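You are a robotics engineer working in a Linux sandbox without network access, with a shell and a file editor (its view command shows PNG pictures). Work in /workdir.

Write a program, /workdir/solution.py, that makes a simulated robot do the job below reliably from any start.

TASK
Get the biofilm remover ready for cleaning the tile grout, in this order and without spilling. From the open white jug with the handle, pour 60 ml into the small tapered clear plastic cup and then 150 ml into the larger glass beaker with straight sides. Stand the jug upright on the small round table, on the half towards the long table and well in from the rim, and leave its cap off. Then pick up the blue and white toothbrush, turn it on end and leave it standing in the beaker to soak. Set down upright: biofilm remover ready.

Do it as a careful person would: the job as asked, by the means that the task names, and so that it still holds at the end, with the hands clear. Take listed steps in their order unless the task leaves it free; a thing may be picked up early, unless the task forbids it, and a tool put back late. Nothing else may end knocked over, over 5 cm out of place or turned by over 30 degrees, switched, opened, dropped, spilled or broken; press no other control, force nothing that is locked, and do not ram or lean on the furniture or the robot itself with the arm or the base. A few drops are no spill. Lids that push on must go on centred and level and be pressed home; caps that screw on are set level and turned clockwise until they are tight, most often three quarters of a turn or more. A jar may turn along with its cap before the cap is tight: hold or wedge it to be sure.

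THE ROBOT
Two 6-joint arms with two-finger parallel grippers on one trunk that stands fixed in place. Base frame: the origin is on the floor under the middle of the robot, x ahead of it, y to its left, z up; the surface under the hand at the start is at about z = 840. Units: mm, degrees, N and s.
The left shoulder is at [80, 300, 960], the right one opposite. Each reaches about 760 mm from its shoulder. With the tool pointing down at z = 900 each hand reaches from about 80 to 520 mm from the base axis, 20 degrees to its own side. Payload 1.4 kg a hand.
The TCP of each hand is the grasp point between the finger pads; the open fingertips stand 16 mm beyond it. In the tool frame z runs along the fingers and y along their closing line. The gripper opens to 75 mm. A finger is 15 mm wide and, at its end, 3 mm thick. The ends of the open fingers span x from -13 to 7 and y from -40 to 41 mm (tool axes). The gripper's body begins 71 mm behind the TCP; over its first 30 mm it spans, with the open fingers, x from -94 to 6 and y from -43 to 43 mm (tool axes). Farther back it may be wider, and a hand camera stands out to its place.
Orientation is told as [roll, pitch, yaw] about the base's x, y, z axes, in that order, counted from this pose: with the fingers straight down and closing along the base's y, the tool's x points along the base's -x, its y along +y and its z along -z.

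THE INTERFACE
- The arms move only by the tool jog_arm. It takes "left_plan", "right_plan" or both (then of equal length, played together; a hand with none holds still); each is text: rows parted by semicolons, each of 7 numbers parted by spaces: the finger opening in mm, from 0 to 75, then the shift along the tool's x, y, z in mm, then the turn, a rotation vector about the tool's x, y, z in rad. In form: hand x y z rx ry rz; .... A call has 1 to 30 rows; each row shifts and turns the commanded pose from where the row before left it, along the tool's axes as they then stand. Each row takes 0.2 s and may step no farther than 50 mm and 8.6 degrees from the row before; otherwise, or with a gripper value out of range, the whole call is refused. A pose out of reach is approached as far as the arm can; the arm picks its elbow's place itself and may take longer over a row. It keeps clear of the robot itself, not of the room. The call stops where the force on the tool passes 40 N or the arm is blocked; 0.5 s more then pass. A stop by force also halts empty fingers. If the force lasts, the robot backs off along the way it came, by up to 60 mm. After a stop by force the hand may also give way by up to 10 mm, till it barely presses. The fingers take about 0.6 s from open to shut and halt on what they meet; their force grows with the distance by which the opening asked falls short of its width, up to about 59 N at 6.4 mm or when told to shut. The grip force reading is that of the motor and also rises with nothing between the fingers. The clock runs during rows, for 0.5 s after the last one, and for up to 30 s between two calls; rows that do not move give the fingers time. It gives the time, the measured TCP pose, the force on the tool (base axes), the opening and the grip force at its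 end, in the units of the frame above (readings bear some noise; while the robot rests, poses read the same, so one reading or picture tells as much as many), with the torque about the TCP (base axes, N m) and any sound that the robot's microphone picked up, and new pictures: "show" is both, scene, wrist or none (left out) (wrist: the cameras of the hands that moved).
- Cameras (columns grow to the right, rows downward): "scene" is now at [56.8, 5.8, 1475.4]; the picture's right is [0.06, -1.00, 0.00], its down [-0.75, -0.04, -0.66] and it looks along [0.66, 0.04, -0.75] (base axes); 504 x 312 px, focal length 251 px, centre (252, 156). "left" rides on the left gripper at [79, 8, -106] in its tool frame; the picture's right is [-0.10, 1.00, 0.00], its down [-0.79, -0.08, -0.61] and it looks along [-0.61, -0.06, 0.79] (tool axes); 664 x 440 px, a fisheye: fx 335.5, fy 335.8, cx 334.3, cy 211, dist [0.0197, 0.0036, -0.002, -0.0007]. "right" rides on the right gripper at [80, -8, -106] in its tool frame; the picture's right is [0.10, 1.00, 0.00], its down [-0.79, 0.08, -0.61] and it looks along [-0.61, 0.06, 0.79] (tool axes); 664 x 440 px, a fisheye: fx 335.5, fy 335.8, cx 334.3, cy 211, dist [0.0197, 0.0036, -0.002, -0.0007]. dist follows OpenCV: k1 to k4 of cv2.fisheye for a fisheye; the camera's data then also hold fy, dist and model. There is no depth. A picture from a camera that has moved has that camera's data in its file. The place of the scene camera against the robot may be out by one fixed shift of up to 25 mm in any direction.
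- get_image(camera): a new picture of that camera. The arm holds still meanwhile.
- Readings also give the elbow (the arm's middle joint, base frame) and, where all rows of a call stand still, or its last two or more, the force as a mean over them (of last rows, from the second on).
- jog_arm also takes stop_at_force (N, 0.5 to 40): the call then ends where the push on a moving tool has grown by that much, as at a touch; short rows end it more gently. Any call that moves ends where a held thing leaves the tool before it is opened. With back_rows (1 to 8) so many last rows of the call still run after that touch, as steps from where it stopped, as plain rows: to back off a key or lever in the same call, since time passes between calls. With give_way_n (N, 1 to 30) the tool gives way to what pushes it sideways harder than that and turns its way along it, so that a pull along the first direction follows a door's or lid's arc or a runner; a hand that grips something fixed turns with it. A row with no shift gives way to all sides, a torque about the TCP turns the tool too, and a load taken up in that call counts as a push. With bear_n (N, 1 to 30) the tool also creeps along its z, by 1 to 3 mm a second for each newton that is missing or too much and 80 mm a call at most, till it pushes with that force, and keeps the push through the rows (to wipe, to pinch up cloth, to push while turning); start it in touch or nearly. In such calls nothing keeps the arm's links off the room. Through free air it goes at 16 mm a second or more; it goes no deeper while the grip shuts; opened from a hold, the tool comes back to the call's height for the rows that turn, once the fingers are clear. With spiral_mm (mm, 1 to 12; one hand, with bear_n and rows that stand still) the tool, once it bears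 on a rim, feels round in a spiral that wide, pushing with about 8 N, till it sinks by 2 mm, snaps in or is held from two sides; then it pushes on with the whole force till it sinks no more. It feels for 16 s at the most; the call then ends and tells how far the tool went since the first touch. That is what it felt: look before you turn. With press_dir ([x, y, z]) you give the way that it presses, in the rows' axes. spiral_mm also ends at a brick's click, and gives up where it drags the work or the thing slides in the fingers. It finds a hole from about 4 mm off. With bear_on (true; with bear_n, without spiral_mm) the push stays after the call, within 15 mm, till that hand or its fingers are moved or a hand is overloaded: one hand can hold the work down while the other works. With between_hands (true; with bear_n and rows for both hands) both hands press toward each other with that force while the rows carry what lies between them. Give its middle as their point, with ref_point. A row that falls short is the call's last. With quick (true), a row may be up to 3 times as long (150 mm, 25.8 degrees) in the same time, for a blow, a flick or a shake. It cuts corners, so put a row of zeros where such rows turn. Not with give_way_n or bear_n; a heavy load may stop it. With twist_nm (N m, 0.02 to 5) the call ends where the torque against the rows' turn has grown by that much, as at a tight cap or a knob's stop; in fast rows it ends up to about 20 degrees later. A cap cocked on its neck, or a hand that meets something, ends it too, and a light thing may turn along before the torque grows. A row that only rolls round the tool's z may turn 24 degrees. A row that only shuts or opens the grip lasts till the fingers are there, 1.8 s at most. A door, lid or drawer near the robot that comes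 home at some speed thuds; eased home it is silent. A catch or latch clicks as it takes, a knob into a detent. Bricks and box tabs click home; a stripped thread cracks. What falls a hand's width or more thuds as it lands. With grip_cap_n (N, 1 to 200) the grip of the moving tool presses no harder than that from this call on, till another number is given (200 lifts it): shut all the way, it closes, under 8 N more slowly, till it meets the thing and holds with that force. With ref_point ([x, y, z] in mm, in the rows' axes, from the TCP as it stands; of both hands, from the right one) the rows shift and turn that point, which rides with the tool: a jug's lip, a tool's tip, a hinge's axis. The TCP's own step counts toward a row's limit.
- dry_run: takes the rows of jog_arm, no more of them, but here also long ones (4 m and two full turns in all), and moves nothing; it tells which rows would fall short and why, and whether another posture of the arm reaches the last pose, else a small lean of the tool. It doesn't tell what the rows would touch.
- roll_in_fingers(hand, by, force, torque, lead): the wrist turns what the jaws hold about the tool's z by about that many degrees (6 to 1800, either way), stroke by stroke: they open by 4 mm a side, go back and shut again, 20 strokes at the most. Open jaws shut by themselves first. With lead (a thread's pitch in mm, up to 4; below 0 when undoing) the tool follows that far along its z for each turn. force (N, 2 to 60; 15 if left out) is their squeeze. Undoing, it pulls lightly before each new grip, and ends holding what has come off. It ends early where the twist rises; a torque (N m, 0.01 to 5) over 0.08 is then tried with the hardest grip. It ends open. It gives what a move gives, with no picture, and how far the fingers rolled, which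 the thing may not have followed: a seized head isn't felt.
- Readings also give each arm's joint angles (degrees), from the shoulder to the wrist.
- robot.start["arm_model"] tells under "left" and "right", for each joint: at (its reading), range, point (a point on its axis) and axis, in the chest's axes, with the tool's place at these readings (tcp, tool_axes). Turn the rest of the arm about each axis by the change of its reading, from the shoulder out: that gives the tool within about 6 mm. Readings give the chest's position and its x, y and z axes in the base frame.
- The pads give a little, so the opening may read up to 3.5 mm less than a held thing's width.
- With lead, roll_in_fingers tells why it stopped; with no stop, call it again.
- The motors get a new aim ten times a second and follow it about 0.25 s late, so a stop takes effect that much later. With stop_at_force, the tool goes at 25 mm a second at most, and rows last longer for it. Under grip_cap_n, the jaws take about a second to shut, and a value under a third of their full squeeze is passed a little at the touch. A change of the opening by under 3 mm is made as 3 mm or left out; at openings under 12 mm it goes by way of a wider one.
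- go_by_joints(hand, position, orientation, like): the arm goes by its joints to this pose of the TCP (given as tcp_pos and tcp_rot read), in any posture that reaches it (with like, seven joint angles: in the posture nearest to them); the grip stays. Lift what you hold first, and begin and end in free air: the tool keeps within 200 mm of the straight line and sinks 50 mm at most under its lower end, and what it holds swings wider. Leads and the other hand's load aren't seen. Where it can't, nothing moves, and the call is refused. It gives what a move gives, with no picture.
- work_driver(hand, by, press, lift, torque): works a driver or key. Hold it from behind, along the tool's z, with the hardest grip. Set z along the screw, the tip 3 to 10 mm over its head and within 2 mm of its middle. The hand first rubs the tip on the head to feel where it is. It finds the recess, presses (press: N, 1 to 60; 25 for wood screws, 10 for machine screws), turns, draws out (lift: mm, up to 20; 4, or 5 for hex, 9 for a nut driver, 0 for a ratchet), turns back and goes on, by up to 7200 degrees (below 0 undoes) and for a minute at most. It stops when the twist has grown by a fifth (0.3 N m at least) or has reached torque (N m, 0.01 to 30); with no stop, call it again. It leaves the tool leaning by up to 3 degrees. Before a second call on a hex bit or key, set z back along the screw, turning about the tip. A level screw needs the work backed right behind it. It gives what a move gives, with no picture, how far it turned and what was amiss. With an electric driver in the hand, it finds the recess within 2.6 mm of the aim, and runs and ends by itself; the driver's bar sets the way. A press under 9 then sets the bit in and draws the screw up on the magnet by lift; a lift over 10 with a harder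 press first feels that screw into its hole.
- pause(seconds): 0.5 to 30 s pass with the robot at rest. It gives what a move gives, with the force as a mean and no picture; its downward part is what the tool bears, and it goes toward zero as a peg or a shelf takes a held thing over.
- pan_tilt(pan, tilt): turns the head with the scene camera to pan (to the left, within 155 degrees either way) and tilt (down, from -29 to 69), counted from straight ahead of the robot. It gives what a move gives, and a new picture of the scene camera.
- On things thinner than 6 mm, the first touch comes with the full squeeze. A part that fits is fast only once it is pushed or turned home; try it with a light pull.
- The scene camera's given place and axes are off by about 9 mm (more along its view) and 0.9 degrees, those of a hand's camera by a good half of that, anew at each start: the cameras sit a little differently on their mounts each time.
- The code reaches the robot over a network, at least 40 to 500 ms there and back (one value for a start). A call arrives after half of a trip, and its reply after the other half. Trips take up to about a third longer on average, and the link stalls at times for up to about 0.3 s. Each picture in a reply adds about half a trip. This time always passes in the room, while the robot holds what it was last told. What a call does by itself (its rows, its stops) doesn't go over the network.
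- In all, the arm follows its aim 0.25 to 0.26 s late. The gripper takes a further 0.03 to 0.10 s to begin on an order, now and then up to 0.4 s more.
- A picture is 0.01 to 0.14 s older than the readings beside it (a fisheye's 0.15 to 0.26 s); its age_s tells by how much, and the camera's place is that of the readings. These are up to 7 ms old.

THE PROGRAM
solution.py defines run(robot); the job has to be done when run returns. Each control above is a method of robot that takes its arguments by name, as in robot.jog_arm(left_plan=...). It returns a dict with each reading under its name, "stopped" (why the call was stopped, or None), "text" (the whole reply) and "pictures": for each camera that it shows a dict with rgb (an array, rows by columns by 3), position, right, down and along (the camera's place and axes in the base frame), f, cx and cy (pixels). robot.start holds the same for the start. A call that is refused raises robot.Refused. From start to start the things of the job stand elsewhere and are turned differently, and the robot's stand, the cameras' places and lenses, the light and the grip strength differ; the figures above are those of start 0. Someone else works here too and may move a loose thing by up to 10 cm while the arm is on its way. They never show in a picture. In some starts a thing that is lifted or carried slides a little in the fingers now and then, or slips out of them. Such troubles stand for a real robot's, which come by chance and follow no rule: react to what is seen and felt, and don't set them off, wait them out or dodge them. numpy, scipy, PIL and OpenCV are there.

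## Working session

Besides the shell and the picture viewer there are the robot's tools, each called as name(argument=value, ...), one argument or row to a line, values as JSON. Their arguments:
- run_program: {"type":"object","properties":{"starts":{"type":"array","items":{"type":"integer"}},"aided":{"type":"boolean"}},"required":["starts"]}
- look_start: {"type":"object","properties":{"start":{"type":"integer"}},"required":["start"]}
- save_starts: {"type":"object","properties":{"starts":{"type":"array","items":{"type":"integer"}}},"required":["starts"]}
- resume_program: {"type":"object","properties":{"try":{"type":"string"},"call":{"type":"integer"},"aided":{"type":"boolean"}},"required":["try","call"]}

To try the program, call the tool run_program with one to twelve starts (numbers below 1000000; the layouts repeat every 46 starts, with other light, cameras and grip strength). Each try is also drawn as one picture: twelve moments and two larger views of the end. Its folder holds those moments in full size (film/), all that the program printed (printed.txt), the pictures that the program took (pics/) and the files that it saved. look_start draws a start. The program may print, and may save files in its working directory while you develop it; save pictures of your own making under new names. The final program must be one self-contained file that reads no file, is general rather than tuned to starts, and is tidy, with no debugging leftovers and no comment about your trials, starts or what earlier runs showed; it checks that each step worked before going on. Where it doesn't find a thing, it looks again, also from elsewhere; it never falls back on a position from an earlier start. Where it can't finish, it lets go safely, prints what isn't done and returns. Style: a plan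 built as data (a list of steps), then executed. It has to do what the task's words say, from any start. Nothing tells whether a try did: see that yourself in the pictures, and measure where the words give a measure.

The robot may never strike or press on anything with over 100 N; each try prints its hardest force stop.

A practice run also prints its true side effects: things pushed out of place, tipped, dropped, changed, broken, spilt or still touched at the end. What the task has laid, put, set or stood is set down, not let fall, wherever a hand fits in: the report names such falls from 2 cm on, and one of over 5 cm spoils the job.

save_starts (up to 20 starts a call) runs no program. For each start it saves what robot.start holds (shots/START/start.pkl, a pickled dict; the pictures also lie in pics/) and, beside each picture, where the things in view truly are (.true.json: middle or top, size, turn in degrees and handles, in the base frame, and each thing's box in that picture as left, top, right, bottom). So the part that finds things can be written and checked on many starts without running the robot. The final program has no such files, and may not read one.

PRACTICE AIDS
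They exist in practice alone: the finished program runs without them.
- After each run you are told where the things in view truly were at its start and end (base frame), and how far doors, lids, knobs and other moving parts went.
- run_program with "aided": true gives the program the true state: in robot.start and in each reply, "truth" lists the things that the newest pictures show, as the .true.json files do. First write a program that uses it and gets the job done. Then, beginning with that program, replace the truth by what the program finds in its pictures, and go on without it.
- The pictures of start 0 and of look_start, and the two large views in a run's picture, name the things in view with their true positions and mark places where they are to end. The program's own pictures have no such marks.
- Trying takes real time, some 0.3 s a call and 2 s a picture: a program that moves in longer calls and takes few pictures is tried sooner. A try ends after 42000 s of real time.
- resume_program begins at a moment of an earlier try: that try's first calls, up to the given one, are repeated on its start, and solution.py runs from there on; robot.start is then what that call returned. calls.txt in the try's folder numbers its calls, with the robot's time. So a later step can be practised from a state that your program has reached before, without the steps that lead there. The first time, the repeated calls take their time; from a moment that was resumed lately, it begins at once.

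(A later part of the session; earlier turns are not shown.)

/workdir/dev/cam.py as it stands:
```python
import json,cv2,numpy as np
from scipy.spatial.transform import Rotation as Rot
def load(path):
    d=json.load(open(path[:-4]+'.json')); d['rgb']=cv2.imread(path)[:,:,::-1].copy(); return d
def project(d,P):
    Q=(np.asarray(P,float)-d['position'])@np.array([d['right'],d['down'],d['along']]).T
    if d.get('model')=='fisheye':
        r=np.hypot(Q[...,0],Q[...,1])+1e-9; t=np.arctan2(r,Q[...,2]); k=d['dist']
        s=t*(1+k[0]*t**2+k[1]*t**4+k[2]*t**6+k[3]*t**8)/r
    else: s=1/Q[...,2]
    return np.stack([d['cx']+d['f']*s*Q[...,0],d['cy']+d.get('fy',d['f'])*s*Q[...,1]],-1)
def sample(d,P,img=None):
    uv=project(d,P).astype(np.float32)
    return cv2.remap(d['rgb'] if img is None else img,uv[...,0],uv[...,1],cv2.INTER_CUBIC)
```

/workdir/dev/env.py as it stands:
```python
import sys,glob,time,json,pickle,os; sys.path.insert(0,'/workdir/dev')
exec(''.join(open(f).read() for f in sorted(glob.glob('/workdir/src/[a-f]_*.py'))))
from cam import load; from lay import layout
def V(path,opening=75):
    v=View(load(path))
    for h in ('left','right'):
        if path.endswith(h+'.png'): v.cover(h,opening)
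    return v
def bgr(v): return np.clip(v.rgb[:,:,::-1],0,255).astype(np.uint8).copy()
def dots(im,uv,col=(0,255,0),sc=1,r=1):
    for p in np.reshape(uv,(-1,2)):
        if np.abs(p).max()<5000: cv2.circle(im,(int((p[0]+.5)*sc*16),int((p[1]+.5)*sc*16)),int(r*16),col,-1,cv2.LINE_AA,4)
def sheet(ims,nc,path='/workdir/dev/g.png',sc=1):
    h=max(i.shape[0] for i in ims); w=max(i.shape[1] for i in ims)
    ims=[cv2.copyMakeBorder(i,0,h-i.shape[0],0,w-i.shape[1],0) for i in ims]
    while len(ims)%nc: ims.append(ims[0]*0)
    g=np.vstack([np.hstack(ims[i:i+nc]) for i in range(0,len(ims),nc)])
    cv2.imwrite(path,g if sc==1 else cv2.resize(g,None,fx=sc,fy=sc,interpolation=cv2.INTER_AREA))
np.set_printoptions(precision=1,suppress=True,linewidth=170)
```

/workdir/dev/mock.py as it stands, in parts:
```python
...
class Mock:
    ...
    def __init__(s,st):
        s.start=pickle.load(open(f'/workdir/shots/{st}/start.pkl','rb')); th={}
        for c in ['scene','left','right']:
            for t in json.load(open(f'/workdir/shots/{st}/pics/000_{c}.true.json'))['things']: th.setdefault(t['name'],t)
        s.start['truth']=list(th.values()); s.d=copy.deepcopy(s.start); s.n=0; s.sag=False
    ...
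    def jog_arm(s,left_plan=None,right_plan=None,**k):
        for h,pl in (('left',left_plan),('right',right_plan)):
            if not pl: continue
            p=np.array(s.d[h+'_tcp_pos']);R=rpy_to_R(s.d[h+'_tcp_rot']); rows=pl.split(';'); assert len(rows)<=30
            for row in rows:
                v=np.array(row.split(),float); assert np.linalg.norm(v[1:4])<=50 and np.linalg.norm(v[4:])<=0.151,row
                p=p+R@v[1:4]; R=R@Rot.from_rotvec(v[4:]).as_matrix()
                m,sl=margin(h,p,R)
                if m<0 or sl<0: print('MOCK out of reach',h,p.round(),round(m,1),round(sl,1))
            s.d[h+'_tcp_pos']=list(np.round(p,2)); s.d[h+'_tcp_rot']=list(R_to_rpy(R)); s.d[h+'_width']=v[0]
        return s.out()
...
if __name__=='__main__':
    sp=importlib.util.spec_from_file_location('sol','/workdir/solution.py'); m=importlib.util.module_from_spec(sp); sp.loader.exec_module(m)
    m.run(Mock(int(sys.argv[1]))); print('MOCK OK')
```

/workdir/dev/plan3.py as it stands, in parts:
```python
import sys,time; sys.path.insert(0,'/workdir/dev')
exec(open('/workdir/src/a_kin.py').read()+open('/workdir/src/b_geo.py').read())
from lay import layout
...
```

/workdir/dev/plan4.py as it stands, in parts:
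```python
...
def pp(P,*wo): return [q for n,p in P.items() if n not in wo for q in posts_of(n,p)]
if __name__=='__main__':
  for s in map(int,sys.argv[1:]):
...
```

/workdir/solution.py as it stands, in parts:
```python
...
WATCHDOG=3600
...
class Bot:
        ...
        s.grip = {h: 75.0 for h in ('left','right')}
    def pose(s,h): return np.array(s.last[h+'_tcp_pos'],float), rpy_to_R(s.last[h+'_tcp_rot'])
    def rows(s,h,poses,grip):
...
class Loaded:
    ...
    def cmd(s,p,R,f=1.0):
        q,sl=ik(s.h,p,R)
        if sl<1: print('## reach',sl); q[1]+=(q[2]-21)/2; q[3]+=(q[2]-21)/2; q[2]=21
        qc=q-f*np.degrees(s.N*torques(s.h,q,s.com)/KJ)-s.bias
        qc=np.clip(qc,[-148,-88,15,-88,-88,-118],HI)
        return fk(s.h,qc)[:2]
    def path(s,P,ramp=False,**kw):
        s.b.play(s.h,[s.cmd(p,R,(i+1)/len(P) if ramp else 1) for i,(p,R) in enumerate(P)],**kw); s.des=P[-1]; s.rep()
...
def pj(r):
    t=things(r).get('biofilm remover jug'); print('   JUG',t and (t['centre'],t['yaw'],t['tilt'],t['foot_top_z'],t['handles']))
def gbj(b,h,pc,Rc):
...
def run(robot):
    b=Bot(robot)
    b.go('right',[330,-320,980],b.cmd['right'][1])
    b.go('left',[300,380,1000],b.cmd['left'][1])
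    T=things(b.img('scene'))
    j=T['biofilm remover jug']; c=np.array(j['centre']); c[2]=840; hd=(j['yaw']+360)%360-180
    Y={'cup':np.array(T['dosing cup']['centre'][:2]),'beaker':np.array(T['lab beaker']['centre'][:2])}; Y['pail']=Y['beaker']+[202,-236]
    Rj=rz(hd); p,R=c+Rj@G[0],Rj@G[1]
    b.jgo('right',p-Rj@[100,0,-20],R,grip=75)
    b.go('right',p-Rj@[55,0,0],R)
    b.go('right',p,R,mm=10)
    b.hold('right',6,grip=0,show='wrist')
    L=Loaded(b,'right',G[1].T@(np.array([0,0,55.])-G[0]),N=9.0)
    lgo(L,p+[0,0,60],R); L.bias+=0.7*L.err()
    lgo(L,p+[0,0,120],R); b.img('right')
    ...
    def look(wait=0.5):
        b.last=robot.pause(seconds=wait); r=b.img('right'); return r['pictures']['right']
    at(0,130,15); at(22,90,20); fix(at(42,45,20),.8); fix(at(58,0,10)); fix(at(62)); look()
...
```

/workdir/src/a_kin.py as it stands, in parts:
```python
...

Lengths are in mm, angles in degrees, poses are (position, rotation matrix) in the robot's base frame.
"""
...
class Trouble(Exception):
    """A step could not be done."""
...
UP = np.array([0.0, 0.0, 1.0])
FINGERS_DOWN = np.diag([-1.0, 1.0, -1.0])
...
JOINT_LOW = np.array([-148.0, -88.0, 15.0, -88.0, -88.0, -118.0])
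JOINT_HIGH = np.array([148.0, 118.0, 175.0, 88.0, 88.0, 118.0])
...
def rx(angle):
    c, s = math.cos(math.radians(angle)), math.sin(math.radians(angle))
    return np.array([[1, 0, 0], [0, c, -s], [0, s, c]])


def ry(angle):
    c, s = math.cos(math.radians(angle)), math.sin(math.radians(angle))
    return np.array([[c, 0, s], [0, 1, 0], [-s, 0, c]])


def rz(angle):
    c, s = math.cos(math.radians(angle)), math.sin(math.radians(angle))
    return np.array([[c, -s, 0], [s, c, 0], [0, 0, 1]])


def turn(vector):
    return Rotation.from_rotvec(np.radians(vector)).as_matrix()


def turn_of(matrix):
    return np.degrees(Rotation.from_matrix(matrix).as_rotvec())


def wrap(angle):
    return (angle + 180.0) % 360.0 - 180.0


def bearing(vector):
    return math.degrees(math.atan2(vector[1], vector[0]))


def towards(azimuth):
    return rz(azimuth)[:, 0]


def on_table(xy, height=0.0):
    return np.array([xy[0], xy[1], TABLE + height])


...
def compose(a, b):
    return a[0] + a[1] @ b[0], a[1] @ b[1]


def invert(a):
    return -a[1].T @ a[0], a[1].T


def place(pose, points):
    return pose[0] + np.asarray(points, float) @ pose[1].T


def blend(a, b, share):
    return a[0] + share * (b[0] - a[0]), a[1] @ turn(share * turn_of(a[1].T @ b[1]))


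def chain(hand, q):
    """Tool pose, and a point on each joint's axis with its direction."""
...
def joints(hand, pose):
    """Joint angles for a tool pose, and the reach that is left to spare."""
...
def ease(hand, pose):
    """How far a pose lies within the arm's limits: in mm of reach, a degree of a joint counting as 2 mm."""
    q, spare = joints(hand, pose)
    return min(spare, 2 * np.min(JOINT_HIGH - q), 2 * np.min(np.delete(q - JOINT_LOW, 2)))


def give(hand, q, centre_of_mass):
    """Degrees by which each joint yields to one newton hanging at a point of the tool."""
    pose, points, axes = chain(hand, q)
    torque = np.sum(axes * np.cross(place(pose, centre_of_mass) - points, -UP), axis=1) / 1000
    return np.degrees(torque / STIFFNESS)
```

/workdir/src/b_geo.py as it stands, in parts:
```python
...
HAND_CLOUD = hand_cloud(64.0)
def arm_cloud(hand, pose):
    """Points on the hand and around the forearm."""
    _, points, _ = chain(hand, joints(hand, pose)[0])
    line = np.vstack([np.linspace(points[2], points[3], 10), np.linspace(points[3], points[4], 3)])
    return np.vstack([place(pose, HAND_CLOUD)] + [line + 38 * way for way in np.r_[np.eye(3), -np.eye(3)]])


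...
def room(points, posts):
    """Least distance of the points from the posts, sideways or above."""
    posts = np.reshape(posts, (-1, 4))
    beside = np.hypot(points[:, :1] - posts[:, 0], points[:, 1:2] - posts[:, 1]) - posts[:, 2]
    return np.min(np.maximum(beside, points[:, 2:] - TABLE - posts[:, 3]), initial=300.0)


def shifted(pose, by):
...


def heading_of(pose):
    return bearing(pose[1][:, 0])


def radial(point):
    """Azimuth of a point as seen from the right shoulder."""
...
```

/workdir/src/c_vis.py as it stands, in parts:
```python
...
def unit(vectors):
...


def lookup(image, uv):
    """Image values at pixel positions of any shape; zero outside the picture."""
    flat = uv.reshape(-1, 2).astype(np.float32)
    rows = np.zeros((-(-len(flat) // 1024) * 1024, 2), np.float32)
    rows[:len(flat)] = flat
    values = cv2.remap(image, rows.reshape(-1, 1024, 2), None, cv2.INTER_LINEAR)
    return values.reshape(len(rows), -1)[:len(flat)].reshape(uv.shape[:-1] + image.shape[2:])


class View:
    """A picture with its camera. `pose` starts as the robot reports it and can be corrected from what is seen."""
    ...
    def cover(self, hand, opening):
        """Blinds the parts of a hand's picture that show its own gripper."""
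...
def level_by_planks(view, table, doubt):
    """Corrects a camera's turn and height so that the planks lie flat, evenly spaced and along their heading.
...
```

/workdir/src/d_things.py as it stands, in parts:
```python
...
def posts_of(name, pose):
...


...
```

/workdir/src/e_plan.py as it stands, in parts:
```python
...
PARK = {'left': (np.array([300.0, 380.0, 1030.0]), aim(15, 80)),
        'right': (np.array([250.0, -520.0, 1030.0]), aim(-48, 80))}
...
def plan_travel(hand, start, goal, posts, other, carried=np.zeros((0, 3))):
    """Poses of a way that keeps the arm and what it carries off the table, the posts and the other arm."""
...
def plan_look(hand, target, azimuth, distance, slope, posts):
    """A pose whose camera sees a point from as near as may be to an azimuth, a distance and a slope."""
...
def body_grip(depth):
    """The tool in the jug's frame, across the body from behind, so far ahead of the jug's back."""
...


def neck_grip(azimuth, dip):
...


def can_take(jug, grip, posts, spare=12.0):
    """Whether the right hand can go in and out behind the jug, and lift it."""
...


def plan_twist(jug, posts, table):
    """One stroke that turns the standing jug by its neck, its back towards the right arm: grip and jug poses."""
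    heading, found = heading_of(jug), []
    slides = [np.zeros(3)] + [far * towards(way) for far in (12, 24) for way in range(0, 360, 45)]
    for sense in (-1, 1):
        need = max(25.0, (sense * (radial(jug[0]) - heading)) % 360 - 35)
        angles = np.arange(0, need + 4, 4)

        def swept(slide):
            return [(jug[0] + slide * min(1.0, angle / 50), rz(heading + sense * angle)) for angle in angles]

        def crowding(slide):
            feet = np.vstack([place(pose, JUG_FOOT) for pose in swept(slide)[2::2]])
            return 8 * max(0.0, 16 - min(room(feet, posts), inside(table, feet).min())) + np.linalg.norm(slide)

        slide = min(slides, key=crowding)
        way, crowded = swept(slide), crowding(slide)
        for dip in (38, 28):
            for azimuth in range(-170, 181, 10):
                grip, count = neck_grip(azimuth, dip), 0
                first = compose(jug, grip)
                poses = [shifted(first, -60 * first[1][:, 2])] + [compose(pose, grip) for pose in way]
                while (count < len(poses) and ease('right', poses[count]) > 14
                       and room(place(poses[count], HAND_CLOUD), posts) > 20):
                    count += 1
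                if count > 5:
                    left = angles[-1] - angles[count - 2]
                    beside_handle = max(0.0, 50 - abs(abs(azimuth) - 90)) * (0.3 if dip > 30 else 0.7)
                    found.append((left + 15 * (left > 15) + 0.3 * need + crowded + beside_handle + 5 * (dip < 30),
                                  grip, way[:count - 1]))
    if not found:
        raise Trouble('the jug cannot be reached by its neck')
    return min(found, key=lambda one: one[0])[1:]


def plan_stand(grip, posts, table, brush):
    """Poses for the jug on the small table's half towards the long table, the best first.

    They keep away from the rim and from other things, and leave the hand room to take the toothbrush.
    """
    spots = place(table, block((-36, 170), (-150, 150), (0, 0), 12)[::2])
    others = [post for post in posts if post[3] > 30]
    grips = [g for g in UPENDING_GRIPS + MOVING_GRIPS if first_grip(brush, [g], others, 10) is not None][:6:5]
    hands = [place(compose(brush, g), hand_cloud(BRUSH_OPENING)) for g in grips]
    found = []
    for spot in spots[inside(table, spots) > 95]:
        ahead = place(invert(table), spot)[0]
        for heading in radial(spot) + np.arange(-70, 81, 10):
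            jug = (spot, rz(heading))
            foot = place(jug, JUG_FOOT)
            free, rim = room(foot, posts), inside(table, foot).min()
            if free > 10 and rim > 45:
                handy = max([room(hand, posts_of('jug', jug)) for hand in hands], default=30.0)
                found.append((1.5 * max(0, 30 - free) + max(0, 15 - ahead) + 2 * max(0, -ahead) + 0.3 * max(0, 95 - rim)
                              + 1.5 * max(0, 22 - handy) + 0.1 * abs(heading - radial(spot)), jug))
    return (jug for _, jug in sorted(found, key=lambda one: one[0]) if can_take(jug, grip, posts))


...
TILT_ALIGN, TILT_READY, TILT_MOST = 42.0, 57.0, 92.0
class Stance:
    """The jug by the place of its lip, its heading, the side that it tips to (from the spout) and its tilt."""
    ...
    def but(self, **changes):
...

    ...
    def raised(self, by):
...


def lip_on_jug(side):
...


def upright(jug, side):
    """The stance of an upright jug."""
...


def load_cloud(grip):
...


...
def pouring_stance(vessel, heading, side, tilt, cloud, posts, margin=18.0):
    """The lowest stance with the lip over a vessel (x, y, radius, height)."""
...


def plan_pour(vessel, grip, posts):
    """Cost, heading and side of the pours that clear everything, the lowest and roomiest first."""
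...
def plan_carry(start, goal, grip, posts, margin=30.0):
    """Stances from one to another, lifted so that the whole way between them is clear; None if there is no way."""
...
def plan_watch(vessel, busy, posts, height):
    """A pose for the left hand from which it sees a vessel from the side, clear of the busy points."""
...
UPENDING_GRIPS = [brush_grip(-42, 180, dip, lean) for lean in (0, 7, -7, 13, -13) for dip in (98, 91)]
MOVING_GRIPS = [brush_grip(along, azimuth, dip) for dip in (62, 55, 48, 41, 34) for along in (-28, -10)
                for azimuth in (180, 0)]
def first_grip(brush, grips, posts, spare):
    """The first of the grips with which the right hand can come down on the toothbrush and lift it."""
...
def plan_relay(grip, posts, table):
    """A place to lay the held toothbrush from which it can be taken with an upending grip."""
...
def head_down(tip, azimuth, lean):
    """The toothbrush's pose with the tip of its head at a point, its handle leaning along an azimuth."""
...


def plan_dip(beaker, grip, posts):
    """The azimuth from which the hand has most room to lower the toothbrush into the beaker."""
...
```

```bash
cd /workdir; python3 - <<'E'
s=open('src/e_plan.py').read()
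s=s.replace('''                found.append((1.5 * max(0, 30 - free) + max(0, 15 - ahead) + 2 * max(0, -ahead) + 0.3 * max(0, 95 - rim)
                              + 1.5 * max(0, 22 - handy) + 0.1 * abs(heading - radial(spot)), jug))''','''                found.append((0.15 * max(0, 32 - free) ** 2 + max(0, 15 - ahead) + max(0, -ahead) + max(0, 22 - handy)
                              + 0.3 * max(0, 95 - rim) + 0.1 * abs(heading - radial(spot)), jug))''')
open('src/e_plan.py','w').write(s)
E
cat > src/f_arm.py <<'E'


# ---------------------------------------------------------------- the arms

class Arm:
    """One arm. `read` is the tool's pose as the motors tell it, `pose` the same corrected by its camera."""

    def __init__(self, robot, hand):
        self.robot, self.hand = robot, hand
        self.note(robot.start)
        self.command, self.opening = self.read, WIDE_OPEN
        self.error = (np.zeros(3), np.eye(3))

    def note(self, reply):
        roll, pitch, yaw = reply[self.hand + '_tcp_rot']
        self.read = (np.array(reply[self.hand + '_tcp_pos'], float), rz(yaw) @ ry(pitch) @ rx(roll) @ FINGERS_DOWN)
        self.width, self.time = reply[self.hand + '_width'], reply['time_s']
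        return reply

    @property
    def pose(self):
        return compose(self.read, self.error)

    def as_read(self, pose):
        return compose(pose, invert(self.error))

    def cloud(self):
        return arm_cloud(self.hand, self.pose)

    def picture(self):
        view = View(self.note(self.robot.get_image(camera=self.hand))['pictures'][self.hand], self.read[0])
        view.cover(self.hand, self.width)
        view.mount = compose(invert(self.read), view.reported)
        view.pose, view.time = compose(self.pose, view.mount), self.time
        return view

    def learn(self, view):
        """Takes over what a corrected picture tells about the tool's true pose."""
        shift, twist = compose(invert(self.read), compose(view.pose, invert(view.mount)))
        self.error = (0.5 * shift, twist)

    def play(self, commands, **options):
        """Sends commanded poses as rows; False if the arm was stopped on the way."""
        for first in range(0, len(commands), 30):
            rows = []
            for pose in commands[first:first + 30]:
                shift, rot = compose(invert(self.command), pose)
                rows.append('%.1f %.3f %.3f %.3f %.5f %.5f %.5f' % (self.opening, *shift, *np.radians(turn_of(rot))))
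                self.command = pose
            if self.note(self.robot.jog_arm(**{self.hand + '_plan': ';'.join(rows)}, **options))['stopped']:
                self.command = self.read
                return False
        return True

    def follow(self, poses, step=36.0):
        """Moves through poses by straight steps; False if the arm was stopped."""
        commands, last = [], self.command
        for pose in map(self.as_read, poses):
            count = int(max(np.linalg.norm(pose[0] - last[0]) / (1.3 * step),
                            np.linalg.norm(turn_of(last[1].T @ pose[1])) / 8)) + 1
            commands += [blend(last, pose, (k + 1) / count) for k in range(count)]
            last = pose
        return self.play(commands)

    def settle(self, pose, within=2.5):
        """Makes up for the way in which the soft joints leave the tool off a pose."""
        for _ in range(2):
            goal = self.as_read(pose)
            miss, askew = goal[0] - self.read[0], turn_of(goal[1] @ self.read[1].T)
            if np.linalg.norm(miss) < within or np.linalg.norm(miss) > 30 or np.linalg.norm(askew) > 7:
                return
            self.play([(self.command[0] + 0.9 * miss, turn(0.7 * askew) @ self.command[1])])

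    def shift(self, poses, step=12.0):
        """Like follow, but keeps the allowance that the command has over the tool's present pose."""
        extra = self.command[0] - self.read[0]
        return self.follow([shifted(pose, extra) for pose in poses], step)

    def grip(self, opening, **options):
        self.opening = opening
        self.play([self.command] * 3, **options)

    def jump(self, command):
        """Goes by the joints, which a heavy load does not hinder."""
        angles = Rotation.from_matrix(command[1] @ FINGERS_DOWN).as_euler('xyz', degrees=True)
        reply = self.note(self.robot.go_by_joints(hand=self.hand, position=command[0].tolist(),
                                                  orientation=angles.tolist()))
        self.command = self.read if reply['stopped'] else command
        return not reply['stopped']

    def wait(self, seconds):
        self.note(self.robot.pause(seconds=float(np.clip(seconds, 0.5, 30))))


class Dropped(Exception):
    """What the hand held has left it."""


class Load:
    """The jug in the right hand. The joints sag under it and stick, and are commanded so as to allow for both."""
    STICKING = np.array([0.25, 0.7, 0.35, 0.6, 0.3, 0.3])

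    def __init__(self, arm, grip):
        self.arm, self.grip, self.weight, self.borne = arm, grip, 9.0, 0.0
        self.trail = np.array([self.STICKING, -self.STICKING])

    @property
    def pose(self):
        return compose(self.arm.pose, invert(self.grip))

    def sag(self, q):
        return self.weight * give('right', q, place(invert(self.grip), JUG_MASS_CENTRE))

    def move(self, jug, borne=1.0):
        """Brings the jug to a pose, with the arm bearing a share of its weight."""
        goal, now, last = (joints('right', pose)[0] for pose in
                           (self.arm.as_read(compose(jug, self.grip)), self.arm.read, self.arm.command))
        rising, moving = (goal > now).astype(int), np.abs(goal - now) > 0.2
        each = np.arange(6)
        slack = np.where(moving, self.trail[rising, each], now - last - self.borne * self.sag(now))
        command = np.clip(goal - borne * self.sag(goal) - slack * (borne == 1), JOINT_LOW, JOINT_HIGH)
        arrived = self.arm.jump(chain('right', command)[0])
        if self.arm.width < 45:
            raise Dropped()
        self.borne, then = borne, joints('right', self.arm.read)[0]
        if arrived and borne == 1:
            change = np.where(moving, then - command - self.sag(then) - slack, 0.0)
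            self.trail += 0.45 * change
            self.trail[rising, each] += 0.25 * change
        return arrived
E
cat > src/g_job.py <<'E'


# ---------------------------------------------------------------- the job

SEARCH_STEP = {'pail': 12, 'jug': 12, 'beaker': 4, 'cup': 4, 'brush': 7, 'cap': 7}


class Job:
    def __init__(self, robot):
        self.robot = robot
        self.left, self.right = Arm(robot, 'left'), Arm(robot, 'right')
        self.table, self.load, self.brush_grip = None, None, None
        self.places, self.onset = {}, None

    # ------------------------------------------------------------ helpers

    def posts(self, *without):
        posts = [post for name, pose in self.places.items() if name not in without for post in posts_of(name, pose)]
        if self.table is not None:
            posts += [(*place(self.table, [LONG_TABLE_EDGE + 230, y, 0])[:2], 160, 175) for y in range(500, 1200, 100)]
        return posts

    def travel(self, arm, goal, carried=np.zeros((0, 3))):
        other = self.right if arm is self.left else self.left
        busy = other.cloud()
        if arm is self.left and self.load:
            busy = np.vstack([busy, place(self.load.pose, JUG_CLOUD)])
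        if not arm.follow(plan_travel(arm.hand, arm.pose, goal, self.posts(), busy, carried)):
            raise Trouble('the %s arm met something on its way' % arm.hand)

    def look(self, arm):
        view = arm.picture()
        if level_by_planks(view, self.table, 3.5):
            arm.learn(view)
        return view

    def look_at(self, arm, name, azimuth, distance, slope):
        pose = self.places[name]
        target = pose[0] + THINGS[name].posts[0][2] / 2.5 * UP
        self.travel(arm, plan_look(arm.hand, target, azimuth, distance, slope, self.posts()))
        return self.look(arm)

    # ------------------------------------------------------------ steps

    def survey(self):
        for arm in (self.left, self.right):
            arm.follow([shifted(arm.pose, [-50, 0, 130])])
            self.travel(arm, PARK[arm.hand])
        self.robot.pan_tilt(pan=-12, tilt=42)
        self.first_look()
        middle = place(self.table, [70, 90, 30])
        for azimuth, slope in ((-55, 42), (-25, 36)):
            self.travel(self.left, plan_look('left', middle, azimuth, 360, slope, self.posts()))
            self.look(self.left)
        self.travel(self.left, PARK['left'])

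    def choose_grip(self):
        """The deepest grip on the jug from which both vessels are poured into well."""
        def cost(depth):
            plans = [plan_pour(posts_of(name, self.places[name])[0], body_grip(depth), self.posts('jug'))
                     for name in ('cup', 'beaker')]
            return sum(weight * (plan[0][0] if plan else 1000) for weight, plan in zip((1, 0.5), plans)) - 0.6 * depth

        return body_grip(min((48, 36, 24, 16), key=cost))

    def see_jug(self, azimuth):
        self.refind('jug', self.look_at(self.right, 'jug', azimuth, 300, 27))

    def twist_jug(self):
        """Takes the standing jug by its neck and turns it on the table."""
        arm = self.right
        grip, way = plan_twist(self.places['jug'], self.posts('jug'), self.table)
        start = self.places['jug']
        pose = compose(start, grip)
        arm.opening = NECK_OPENING
        before = shifted(pose, -60 * pose[1][:, 2])
        self.travel(arm, before)
        arm.settle(before)
        if not self.close_look('jug'):
            return
        fix = compose(self.places['jug'], invert(start))
        arm.shift([compose(fix, pose)])
        arm.settle(compose(fix, pose))
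        arm.grip(0, grip_cap_n=200)
        if 25 < arm.width < 42:
            held = compose(invert(compose(fix, start)), arm.pose)
            arm.shift([compose(compose(fix, jug), held) for jug in way[1:]])
            self.places['jug'] = compose(arm.pose, invert(held))
            arm.follow([arm.pose])
        arm.grip(NECK_OPENING + 6)
        arm.follow([shifted(arm.pose, -55 * arm.pose[1][:, 2] + 15 * UP)], 15)
        arm.opening = WIDE_OPEN

    def grasp_jug(self, grip):
        arm = self.right

        def behind(distance):
            return shifted(compose(self.places['jug'], grip), -distance * self.places['jug'][1][:, 0])

        outside = grip[0][0] + 63.5 + 16
        self.travel(arm, shifted(behind(outside + 55), 15 * UP))
        arm.follow([behind(outside + 25)], 15)
        arm.settle(behind(outside + 25))
        if not self.close_look('jug'):
            return False
        arm.shift([behind(outside + 12)])
        arm.settle(behind(outside + 12), 2.0)
        arm.shift([behind(0)])
        arm.grip(0, grip_cap_n=200)
        if not 52 < arm.width < 68:
            self.leave_jug()
            return False
        self.load = Load(arm, grip)
        self.see_load()
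        return True

    def leave_jug(self):
        arm = self.right
        arm.grip(WIDE_OPEN)
        back = -unit(arm.pose[1][:, 2] * [1, 1, 0])
        start, self.load = arm.pose, None
        arm.follow([shifted(start, 80 * back), shifted(start, 105 * back + 25 * UP)], 15)

    def take_jug(self):
        grip = self.choose_grip()
        for _ in range(8):
            jug = self.places['jug']
            self.see_jug(radial(jug[0]) + np.clip(wrap(heading_of(jug) - radial(jug[0])), -30, 30))
            if not can_take(self.places['jug'], grip, self.posts('jug')):
                self.twist_jug()
            elif self.grasp_jug(grip):
                try:
                    self.load.move(shifted(self.places['jug'], 45 * UP))
                    self.see_load()
                    del self.places['jug']
                    return
                except Dropped:
                    self.right.wait(1.0)
                    self.leave_jug()
        raise Trouble('the jug could not be picked up')

    def carry(self, way):
        for stance in way:
            if not self.load.move(stance.pose()):
                raise Trouble('the jug met something on its way')

    def stance(self, side):
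        """The held jug's stance, taken as tipping to a side."""
        lip, rot = place(self.load.pose, lip_on_jug(side)), self.load.pose[1]
        axis = rot @ towards(side + 90)
        return Stance(lip, wrap(bearing(axis) - 90 - side), side, math.degrees(math.acos(min(1.0, rot[2, 2]))))

    def pour(self, name, amount):
        grip, posts = self.load.grip, self.posts()
        vessel, cloud = posts_of(name, self.places[name])[0], load_cloud(self.load.grip)
        for _, heading, side in plan_pour(vessel, grip, posts)[:12]:
            stances = [pouring_stance(vessel, heading, side, tilt, cloud, posts) for tilt in (TILT_ALIGN, 57, 72, 88)]
            way = plan_carry(self.stance(side), stances[0], grip, posts)
            if way:
                break
        else:
            raise Trouble('there is no way to pour into the ' + name)
        busy = np.vstack([np.vstack([place(s.pose(), JUG_CLOUD), arm_cloud('right', compose(s.pose(), grip))])
                          for s in stances + way])
        self.left.opening = WIDE_OPEN
        self.travel(self.left, plan_watch(vessel, busy, posts, self.watch_height))
        self.refind(name, self.look(self.left))
        self.carry(way)
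        self.align(name, way[-1])
        self.carry([stances[0].raised(15)])
        self.align(name, stances[0].raised(15))
        self.left.picture()
        self.dose(name, amount, heading, side)
        self.carry([stances[0].raised(20)])
        self.carry(plan_carry(self.stance(side), way[0].but(lip=0.5 * (way[0].lip + way[-1].lip)), grip, posts))

    def stand_jug(self):
        self.travel(self.left, PARK['left'])
        load = self.load
        for _, jug in zip(range(12), plan_stand(load.grip, self.posts(), self.table, self.places['brush'])):
            way = plan_carry(self.stance(90), upright(jug, 90), load.grip, self.posts())
            if way:
                break
        else:
            raise Trouble('there is no place to stand the jug')
        self.carry(way)
        self.see_load()
        for high in (30, 12):
            load.move(shifted(jug, high * UP))
        for high, borne in ((-8, 1.0), (-3, 0.5), (0, 0.0)):
            load.move(shifted(jug, high * UP), borne)
        self.right.jump(self.right.read)
        self.places['jug'] = (on_table(load.pose[0]), rz(heading_of(load.pose)))
        self.leave_jug()
        self.see_jug(heading_of(jug))

    def grasp_brush(self, grip):
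        arm = self.right
        arm.opening = BRUSH_OPENING
        above = shifted(compose(self.places['brush'], grip), 45 * UP)
        self.travel(arm, above)
        arm.settle(above)
        if not self.close_look('brush'):
            return False
        pose = compose(self.places['brush'], grip)
        arm.shift([shifted(pose, 12 * UP)])
        arm.settle(shifted(pose, 12 * UP))
        arm.shift([shifted(pose, -14 * UP)], 6)
        arm.grip(0, grip_cap_n=25)
        held = compose(invert(self.places['brush']), arm.pose)
        self.brush_grip = (np.array([held[0][0], grip[0][1], grip[0][2]]), grip[1])
        away = 12 * unit((pose[0] - self.places['beaker'][0]) * [1, 1, 0])
        arm.follow([shifted(pose, 10 * UP + away / 2), shifted(pose, 45 * UP + away)], 12)
        arm.picture()
        if 7 < arm.width < 22:
            del self.places['brush']
            return True
        self.brush_grip = None
        arm.grip(BRUSH_OPENING)
        return False

    def lay_brush(self):
        arm, grip = self.right, self.brush_grip
        brush = plan_relay(grip, self.posts(), self.table)
        pose = compose(brush, grip)
        self.travel(arm, shifted(pose, 45 * UP), place(invert(grip), BRUSH_CLOUD))
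        arm.follow([shifted(pose, -8 * UP)], 8)
        self.places['brush'], self.brush_grip = brush, None
        arm.grip(BRUSH_OPENING)
        arm.follow([shifted(pose, 50 * UP)], 12)

    def take_brush(self):
        for _ in range(6):
            self.right.opening = WIDE_OPEN
            self.refind('brush', self.look_at(self.right, 'brush', radial(self.places['brush'][0]), 260, 50))
            brush, posts = self.places['brush'], self.posts('brush')
            grip = first_grip(brush, UPENDING_GRIPS, posts, 8)
            if grip is not None:
                if self.grasp_brush(grip):
                    return
            else:
                grip = first_grip(brush, MOVING_GRIPS, posts, 10)
                if grip is None:
                    raise Trouble('the toothbrush is out of reach')
                if self.grasp_brush(grip):
                    self.lay_brush()
        raise Trouble('the toothbrush could not be picked up')

    def soak_brush(self):
        arm, grip, beaker = self.right, self.brush_grip, self.places['beaker'][0]
        azimuth = plan_dip(beaker, grip, self.posts())

        def at(high, lean=0.0):
            return compose(head_down(beaker + high * UP, azimuth, lean), grip)

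        busy = np.vstack([arm_cloud('right', shifted(at(high), -back * towards(azimuth)))
                          for high in (0, 120) for back in (0, 80)])
        self.travel(self.left, plan_watch(posts_of('beaker', self.places['beaker'])[0], busy, self.posts(), 120))
        self.refind('beaker', self.look(self.left))
        self.travel(arm, shifted(at(135), -50 * towards(azimuth)), place(invert(grip), BRUSH_CLOUD))
        arm.follow([at(120)], 15)
        arm.settle(at(120))
        self.left.picture()
        arm.picture()
        arm.shift([at(50)])
        arm.settle(at(50))
        self.left.picture()
        arm.shift([at(8), at(-6, 8)], 8)
        self.left.picture()
        self.brush_grip = None
        arm.grip(BRUSH_OPENING + 12)
        arm.follow([shifted(at(10, 4), -70 * towards(azimuth))], 12)
        self.left.picture()

    def park(self):
        for arm in (self.right, self.left):
            self.travel(arm, PARK[arm.hand])


PLAN = [
    ('look over the table', Job.survey, ()),
    ('pick up the jug', Job.take_jug, ()),
    ('pour 60 ml into the cup', Job.pour, ('cup', 60.0)),
    ('pour 150 ml into the beaker', Job.pour, ('beaker', 150.0)),
    ('stand the jug on the small table', Job.stand_jug, ()),
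    ('pick up the toothbrush', Job.take_brush, ()),
    ('stand the toothbrush in the beaker', Job.soak_brush, ()),
    ('take the hands clear', Job.park, ()),
]


def run(robot):
    job = Job(robot)
    for words, step, arguments in PLAN:
        print('##', words)
        step(job, *arguments)
E
cat > dev/hooks.py <<'E'


# ======================= development hooks (never in the final program)
import os, sys, time, pickle, threading, traceback
_wd=threading.Timer(WATCHDOG,lambda: os._exit(3)); _wd.daemon=True; _wd.start()
_T0=time.time(); _LOG=open('log.txt','w'); _REC=[]
np.set_printoptions(precision=1,suppress=True,linewidth=200)
def print(*a):
    _LOG.write(' '.join(str(x) for x in a)+' @%d\n'%(time.time()-_T0)); _LOG.flush()
TRUE=dict(pail=None,jug='biofilm remover jug',beaker='lab beaker',cup='dosing cup',brush='toothbrush',cap='jug cap')
class Spy:
    def __init__(s,robot):
        s._r=robot; s.start=robot.start; s.Refused=robot.Refused; s.n=0; s.truth={}; s.seen={}; s.eat(robot.start); s.job=None
    def eat(s,r):
        for t in r.get('truth') or []: s.truth[t['name']]=t; s.seen[t['name']]=s.n
    def __getattr__(s,name):
        f=getattr(s._r,name)
        def call(**k):
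            s.n+=1
            assert s.n<1500
            r=f(**k); s.eat(r); s.last=r
            st=[x.name for x in traceback.extract_stack()[:-1] if x.name not in('<module>','call','run','_run')][-5:]
            rec={kk:v for kk,v in r.items() if kk not in('pictures','text')}; rec.update(n=s.n,call=name,args=k,stack=st,real=time.time()-_T0)
            j=s.job
            if j is not None: rec.update(places=dict(j.places),table=j.table,error={a.hand:a.error for a in(j.left,j.right)},grip=j.load and j.load.grip,brush_grip=j.brush_grip)
            _REC.append(rec)
            if s.n%10==0: s.dump()
            h=k.get('hand') or k.get('camera') or ('left' if 'left_plan' in k else 'right'); h=h if h!='scene' else 'right'
            print('%3d t=%.1f %s %s'%(s.n,r['time_s'],name,h),'/'.join(st[-3:]),r[h+'_tcp_pos'],'w',r[h+'_width'],'F',r[h+'_force'],('STOPPED '+str(r['stopped'])) if r.get('stopped') else '')
            return r
        return call
    def dump(s): pickle.dump(_REC,open('rec.pkl','wb'))
def true_pose(spy,name):
    if name=='pail': return on_table(np.array(spy.truth['pail handle']['pivot'])),rz(0)
    t=spy.truth[TRUE[name]]
    return on_table(t['centre']),rz(t['yaw']+180*(name=='jug'))
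def true_jug(spy,R0):
    t=spy.truth[TRUE['jug']]; c=np.array(t['centre']); hv=np.array(t['handles'][0])-c
    def res(w):
        R=turn(w)@R0
        return np.r_[R@[-28.5,0,84]-hv,1.5*wrap(bearing(-R[:,0])-t['yaw']),1.5*(math.degrees(math.acos(min(1,R[2,2])))-t['tilt'])]
    R=turn(least_squares(res,np.zeros(3)+1e-2).x)@R0
    return c-R@[0,0,98],R
_init=Job.__init__
def _init2(s,robot): _init(s,robot); robot.job=s
Job.__init__=_init2
_move=Load.move
def _move2(s,jug,borne=1.0):
    try: return _move(s,jug,borne)
    finally:
        p=s.pose; print('      load err',p[0]-jug[0],turn_of(p[1]@jug[1].T),'dq',joints('right',s.arm.read)[0]-joints('right',s.arm.as_read(compose(jug,s.grip)))[0],'borne',borne)
Load.move=_move2
_run=run
def run(robot):
    spy=Spy(robot)
    try: _run(spy)
    except BaseException: print('## EXC',traceback.format_exc())
    finally: spy.dump(); print('## END')
E
cat > dev/aid1.py <<'E'
def first_look(s):
    s.robot.get_image(camera='scene')
    s.places={n:true_pose(s.robot,n) for n in TRUE}; s.table=(s.places['beaker'][0]+[72,-228,0],rz(45))
def refind(s,name,view):
    if s.robot.seen.get(TRUE[name])!=s.robot.n: s.robot.get_image(camera='scene')
    old=s.places[name]; s.places[name]=true_pose(s.robot,name); t=s.robot.truth[TRUE[name]]
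    print('## refind',name,'moved',s.places[name][0]-old[0],'%.0f'%wrap(heading_of(s.places[name])-heading_of(old)),'tilt',t['tilt'],'err',[turn_of(a.error[1]) for a in(s.left,s.right)],s.right.error[0])
    return np.linalg.norm(s.places[name][0]-old[0])
def close_look(s,name): return refind(s,name,s.right.picture())<20
def see_load(s):
    s.right.picture(); j=true_jug(s.robot,s.load.pose[1]); g=compose(invert(j),s.right.pose)
    print('## grip true-ish',g[0],turn_of(g[1]@s.load.grip[1].T))
def align(s,name,stance):
    s.look(s.right); j=true_jug(s.robot,s.load.pose[1]); p=s.load.pose
    print('## align lip true-goal',place(j,lip_on_jug(stance.side))-stance.lip,'true-est',place(j,lip_on_jug(stance.side))-place(p,lip_on_jug(stance.side)),turn_of(j[1]@p[1].T),'side',stance.side,'hd %.0f'%stance.heading)
Job.first_look,Job.refind,Job.close_look,Job.see_load,Job.align=first_look,refind,close_look,see_load,align
Job.dose=lambda s,*a: None
Job.watch_height=70
E
cat > dev/mk.sh <<'E'
#!/bin/bash
# mk.sh WATCHDOG extra.py...   builds solution.py with dev hooks
cd /workdir; W=$1; shift
(cat src/[a-z]_*.py; echo; echo "WATCHDOG=$W"; cat dev/hooks.py; for f in "$@"; do cat dev/$f; done) > solution.py
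E
chmod +x dev/mk.sh
cat > dev/mock2.py <<'E'
"""kinematic stand-in with things attached to the hand; catches exceptions and endless loops"""
import sys,pickle,json,copy,importlib.util,os,glob
sys.path.insert(0,'/workdir/dev')
exec(open('/workdir/src/a_kin.py').read())
def rpy(r): return rz(r[2])@ry(r[1])@rx(r[0])@FINGERS_DOWN
class Refused(Exception): pass
class Mock:
    Refused=Refused
    def __init__(s,st):
        s.start=pickle.load(open(f'/workdir/shots/{st}/start.pkl','rb')); th={}
        for c in ['scene','left','right']:
            for t in json.load(open(f'/workdir/shots/{st}/pics/000_{c}.true.json'))['things']: th.setdefault(t['name'],t)
        b=th['lab beaker']['centre']; th.setdefault('jug cap',dict(name='jug cap',centre=[b[0]-27,b[1]-329,851],yaw=0,tilt=0))
        s.start['truth']=list(th.values()); s.d=copy.deepcopy(s.start); s.th={t['name']:t for t in s.d['truth']}; s.held=None
        s.cmd={h:(np.array(s.d[h+'_tcp_pos']),rpy(s.d[h+'_tcp_rot'])) for h in('left','right')}; s.open={'left':75,'right':75}
        s.P={n:(np.array(s.th[n]['centre']),rz(s.th[n]['yaw'])) for n in('biofilm remover jug','toothbrush')}
    def out(s,cam=None):
        for h in s.cmd:
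            p=s.cmd[h]; w=s.open[h]
            if h=='right':
                if w<5 and not s.held:
                    n=min(s.P,key=lambda n:np.linalg.norm(s.P[n][0]-p[0])-60*(n[0]=='b')*(p[0][2]>900)+200*(n[0]=='b')*(p[0][2]<900)); s.held=(n,compose(invert(p),s.P[n]),14 if n[0]=='t' else 34 if p[0][2]>1000 else 60)
                if w>=5: s.held=None
                if s.held:
                    n,rel,w=s.held
                    if w==60:
                        q0=q=joints(h,p)[0]
                        for _ in range(6): q=q0+9*give(h,q,place(rel,[0,0,-43]))
                        lo,hi=0,1
                        for k in np.linspace(1,0,41):
                            p=chain(h,q0+k*(q-q0))[0]
                            if place(compose(p,rel),[0,0,-98])[2]>839: break
                    c,R=s.P[n]=compose(p,rel)
                    s.th[n].update(centre=list(c),handles=[list(c+R@[28.5,0,84])],yaw=bearing(R[:,0]),tilt=math.degrees(math.acos(min(1,R[2,2]))))
            s.d[h+'_tcp_pos']=[round(float(x),1) for x in p[0]]; s.d[h+'_tcp_rot']=list(Rotation.from_matrix(p[1]@FINGERS_DOWN).as_euler('xyz',degrees=True)); s.d[h+'_width']=w
        s.d['time_s']+=1; r=dict(s.d); r['stopped']=None; r['pictures']={}
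        if cam:
            pic=dict(s.start['pictures'][cam])
            if cam!='scene':
                t0=(np.array(s.start[cam+'_tcp_pos']),rpy(s.start[cam+'_tcp_rot'])); t=(np.array(s.d[cam+'_tcp_pos']),rpy(s.d[cam+'_tcp_rot']))
                c=compose(t,compose(invert(t0),(np.array(pic['position']),np.array([pic['right'],pic['down'],pic['along']]).T)))
                pic.update(position=c[0],right=c[1][:,0],down=c[1][:,1],along=c[1][:,2],rgb=np.full_like(pic['rgb'],90))
            r['pictures'][cam]=pic
        return r
    def jog_arm(s,left_plan=None,right_plan=None,**k):
        for h,pl in (('left',left_plan),('right',right_plan)):
            if not pl: continue
            rows=pl.split(';'); assert len(rows)<=30
            for row in rows:
                v=np.array(row.split(),float); assert np.linalg.norm(v[1:4])<=50 and np.linalg.norm(v[4:])<=0.1501,row
                s.cmd[h]=compose(s.cmd[h],(v[1:4],turn(np.degrees(v[4:])))); s.open[h]=v[0]
                if ease(h,s.cmd[h])<-1: print('MOCK out of reach',h,s.cmd[h][0].round(),joints(h,s.cmd[h]))
        return s.out()
    def go_by_joints(s,hand,position,orientation,**k):
        s.cmd[hand]=(np.array(position),rpy(orientation)); return s.out()
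    def pause(s,**k): return s.out()
    def get_image(s,camera): return s.out(camera)
    def pan_tilt(s,**k): return s.out('scene')
if __name__=='__main__':
  for st in sys.argv[1:]:
    os.makedirs('/tmp/mock'+st,exist_ok=True); os.chdir('/tmp/mock'+st)
    sp=importlib.util.spec_from_file_location('sol','/workdir/solution.py'); m=importlib.util.module_from_spec(sp); sp.loader.exec_module(m)
    m.run(Mock(int(st))); t=open('log.txt').read(); print(st,t[t.index('## EXC'):][-700:] if '## EXC' in t else 'OK '+t.split('\n')[-3][:12]+t.split('\n')[-2])
E
sed -i 's/\[a-f\]_/[a-f]_/' dev/env.py; dev/mk.sh 900 aid1.py; timeout 250 python3 dev/mock2.py 0 8
```

```text
0                                             ~~~~~~~~~~~^^^^^^
  File "/workdir/solution.py", line 375, in plank_marks
    before, here, after = (lookup(depth, uv + k * across) for k in (-1, 0, 1))
    ^^^^^^^^^^^^^^^^^^^
  File "/workdir/solution.py", line 375, in <genexpr>
    before, here, after = (lookup(depth, uv + k * across) for k in (-1, 0, 1))
                           ~~~~~~^^^^^^^^^^^^^^^^^^^^^^^^
  File "/workdir/solution.py", line 250, in lookup
    values = cv2.remap(image, rows.reshape(-1, 1024, 2), None, cv2.INTER_LINEAR)
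cv2.error: OpenCV(4.12.0) /io/opencv/modules/imgproc/src/imgwarp.cpp:1703: error: (-215:Assertion failed) !_map1.empty() in function 'remap'

 @0
## END @0

8                                             ~~~~~~~~~~~^^^^^^
  File "/workdir/solution.py", line 375, in plank_marks
    before, here, after = (lookup(depth, uv + k * across) for k in (-1, 0, 1))
    ^^^^^^^^^^^^^^^^^^^
  File "/workdir/solution.py", line 375, in <genexpr>
    before, here, after = (lookup(depth, uv + k * across) for k in (-1, 0, 1))
                           ~~~~~~^^^^^^^^^^^^^^^^^^^^^^^^
  File "/workdir/solution.py", line 250, in lookup
    values = cv2.remap(image, rows.reshape(-1, 1024, 2), None, cv2.INTER_LINEAR)
cv2.error: OpenCV(4.12.0) /io/opencv/modules/imgproc/src/imgwarp.cpp:1703: error: (-215:Assertion failed) !_map1.empty() in function 'remap'

 @0
## END @0
```

```bash
cd /workdir; python3 - <<'E'
s=open('src/c_vis.py').read()
s=s.replace("rows = np.zeros((-(-len(flat) // 1024) * 1024, 2), np.float32)","rows = np.zeros(((len(flat) // 1024 + 1) * 1024, 2), np.float32)")
open('src/c_vis.py','w').write(s)
E
dev/mk.sh 900 aid1.py; timeout 250 python3 dev/mock2.py 0 8
```

```text
0 OK 113 t=113.0 ## END @5
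8 ## EXC Traceback (most recent call last):
  File "/workdir/solution.py", line 1464, in run
    try: _run(spy)
         ~~~~^^^^^
  File "/workdir/solution.py", line 1406, in run
    step(job, *arguments)
    ~~~~^^^^^^^^^^^^^^^^^
  File "/workdir/solution.py", line 1285, in pour
    self.carry(plan_carry(self.stance(side), way[0].but(lip=0.5 * (way[0].lip + way[-1].lip)), grip, posts))
    ~~~~~~~~~~^^^^^^^^^^^^^^^^^^^^^^^^^^^^^^^^^^^^^^^^^^^^^^^^^^^^^^^^^^^^^^^^^^^^^^^^^^^^^^^^^^^^^^^^^^^^^^
  File "/workdir/solution.py", line 1253, in carry
    for stance in way:
                  ^^^
TypeError: 'NoneType' object is not iterable
 @3
## END @3
```

```bash
cd /workdir; python3 - <<'E'
s=open('src/g_job.py').read()
s=s.replace('''        self.carry(plan_carry(self.stance(side), way[0].but(lip=0.5 * (way[0].lip + way[-1].lip)), grip, posts))
''','''        self.straighten(stances[0].raised(20))
''').replace('''    def pour(self, name, amount):''','''    def straighten(self, stance):
        """Draws the tilted jug back from a vessel and brings it upright."""
        ahead = radial(stance.lip)
        for back in (130, 180, 80, 230):
            for swing in (0, -12, 12):
                goal = Stance(ARM_BASE['right'] + rz(swing) @ (stance.lip - back * towards(ahead) - ARM_BASE['right']),
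                              0.5 * (stance.heading + ahead), stance.side, 0.0)
                way = plan_carry(stance, goal, self.load.grip, self.posts())
                if way:
                    return self.carry(way)
        raise Trouble('there is no way back from the pour')

    def pour(self, name, amount):''')
open('src/g_job.py','w').write(s)
E
dev/mk.sh 900 aid1.py; (timeout 550 python3 dev/mock2.py $(seq 0 22) > /tmp/a.txt 2>&1 &); timeout 550 python3 dev/mock2.py $(seq 23 45) > /tmp/b.txt 2>&1; sleep 10; cat /tmp/a.txt /tmp/b.txt | grep -vE "^ +[~^]|^$|File|@[0-9]+$" | cut -c1-200; grep -c OK /tmp/a.txt /tmp/b.txt
```

```text
MOCK out of reach right [ 518.  -94. 1066.] (array([35.6, 52.2, 15.2, 90.6, 48.4, 61.6]), 0.04037927151648546)
MOCK out of reach right [ 509.  -87. 1078.] (array([36.9, 51.7, 13.8, 93.9, 48.8, 63.4]), -6.509772321466585)
MOCK out of reach right [ 486.  -96. 1090.] (array([37.8, 43. , 25.9, 91.4, 49.1, 64.7]), 2.89481740365909)
MOCK out of reach right [ 463. -106. 1102.] (array([38.7, 34.4, 38.1, 88.9, 49.4, 66. ]), 11.54207818226007)
MOCK out of reach right [ 558. -212. 1078.] (array([ -1. ,  51.6,  13.8,  89. , -46.9, -56.7]), -1.6345172267812131)
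/tmp/a.txt:23
/tmp/b.txt:23
```

```bash
cd /workdir; python3 - <<'E'
s=open('src/e_plan.py').read()
a=s.index('                grip, count = neck_grip(azimuth, dip), 0'); b=s.index('                    beside_handle')
s=s[:a]+'''                grip, count = neck_grip(azimuth, dip), 0
                while count < len(way) and handy(compose(way[count], grip)):
                    count += 1
                if count > 4:
                    left = angles[-1] - angles[count - 1]
'''+s[b:]
s=s.replace("grip, way[:count - 1]))","grip, way[:count]))")
s=s.replace('''    for sense in (-1, 1):
        need''','''
    def handy(pose):
        return (ease('right', pose) > 14 and ease('right', backed(pose, 50)) > 6
                and room(place(pose, HAND_CLOUD), posts) > 20)

    for sense in (-1, 1):
        need''')
open('src/e_plan.py','w').write(s)
s=open('src/b_geo.py').read()
s=s.replace('''def heading_of''','''def backed(pose, distance):
    return shifted(pose, -distance * pose[1][:, 2])


def heading_of''')
open('src/b_geo.py','w').write(s)
s=open('src/g_job.py').read()
s=s.replace("shifted(pose, -60 * pose[1][:, 2])","backed(pose, 50)").replace("shifted(arm.pose, -55 * arm.pose[1][:, 2] + 15 * UP)","backed(arm.pose, 50)")
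open('src/g_job.py','w').write(s)
E
dev/mk.sh 1200 aid1.py; (timeout 550 python3 dev/mock2.py 0 1 2 3 7 8 9 10 13 16 17 > /tmp/a.txt 2>&1 &); timeout 550 python3 dev/mock2.py 22 25 26 27 28 31 34 36 39 44 5 > /tmp/b.txt 2>&1; sleep 10; cat /tmp/a.txt /tmp/b.txt | cut -c1-200 | grep -v "^$"
```

```text
0 OK 112 t=112.0 ## END @4
1 OK 122 t=122.0 ## END @4
2 OK 121 t=121.0 ## END @4
3 OK 122 t=122.0 ## END @3
7 OK 111 t=111.0 ## END @3
8 OK 122 t=122.0 ## END @3
9 OK 120 t=120.0 ## END @3
10 OK 112 t=112.0 ## END @5
13 OK 121 t=121.0 ## END @6
16 OK 111 t=111.0 ## END @5
17 OK 111 t=111.0 ## END @3
22 OK 112 t=112.0 ## END @6
25 OK 111 t=111.0 ## END @4
26 OK 111 t=111.0 ## END @4
27 OK 111 t=111.0 ## END @6
28 OK 112 t=112.0 ## END @6
31 OK 111 t=111.0 ## END @4
34 OK  99 t=99.0 j## END @3
36 OK 111 t=111.0 ## END @5
39 OK 111 t=111.0 ## END @4
44 OK 121 t=121.0 ## END @4
5 OK 101 t=101.0 ## END @3
```

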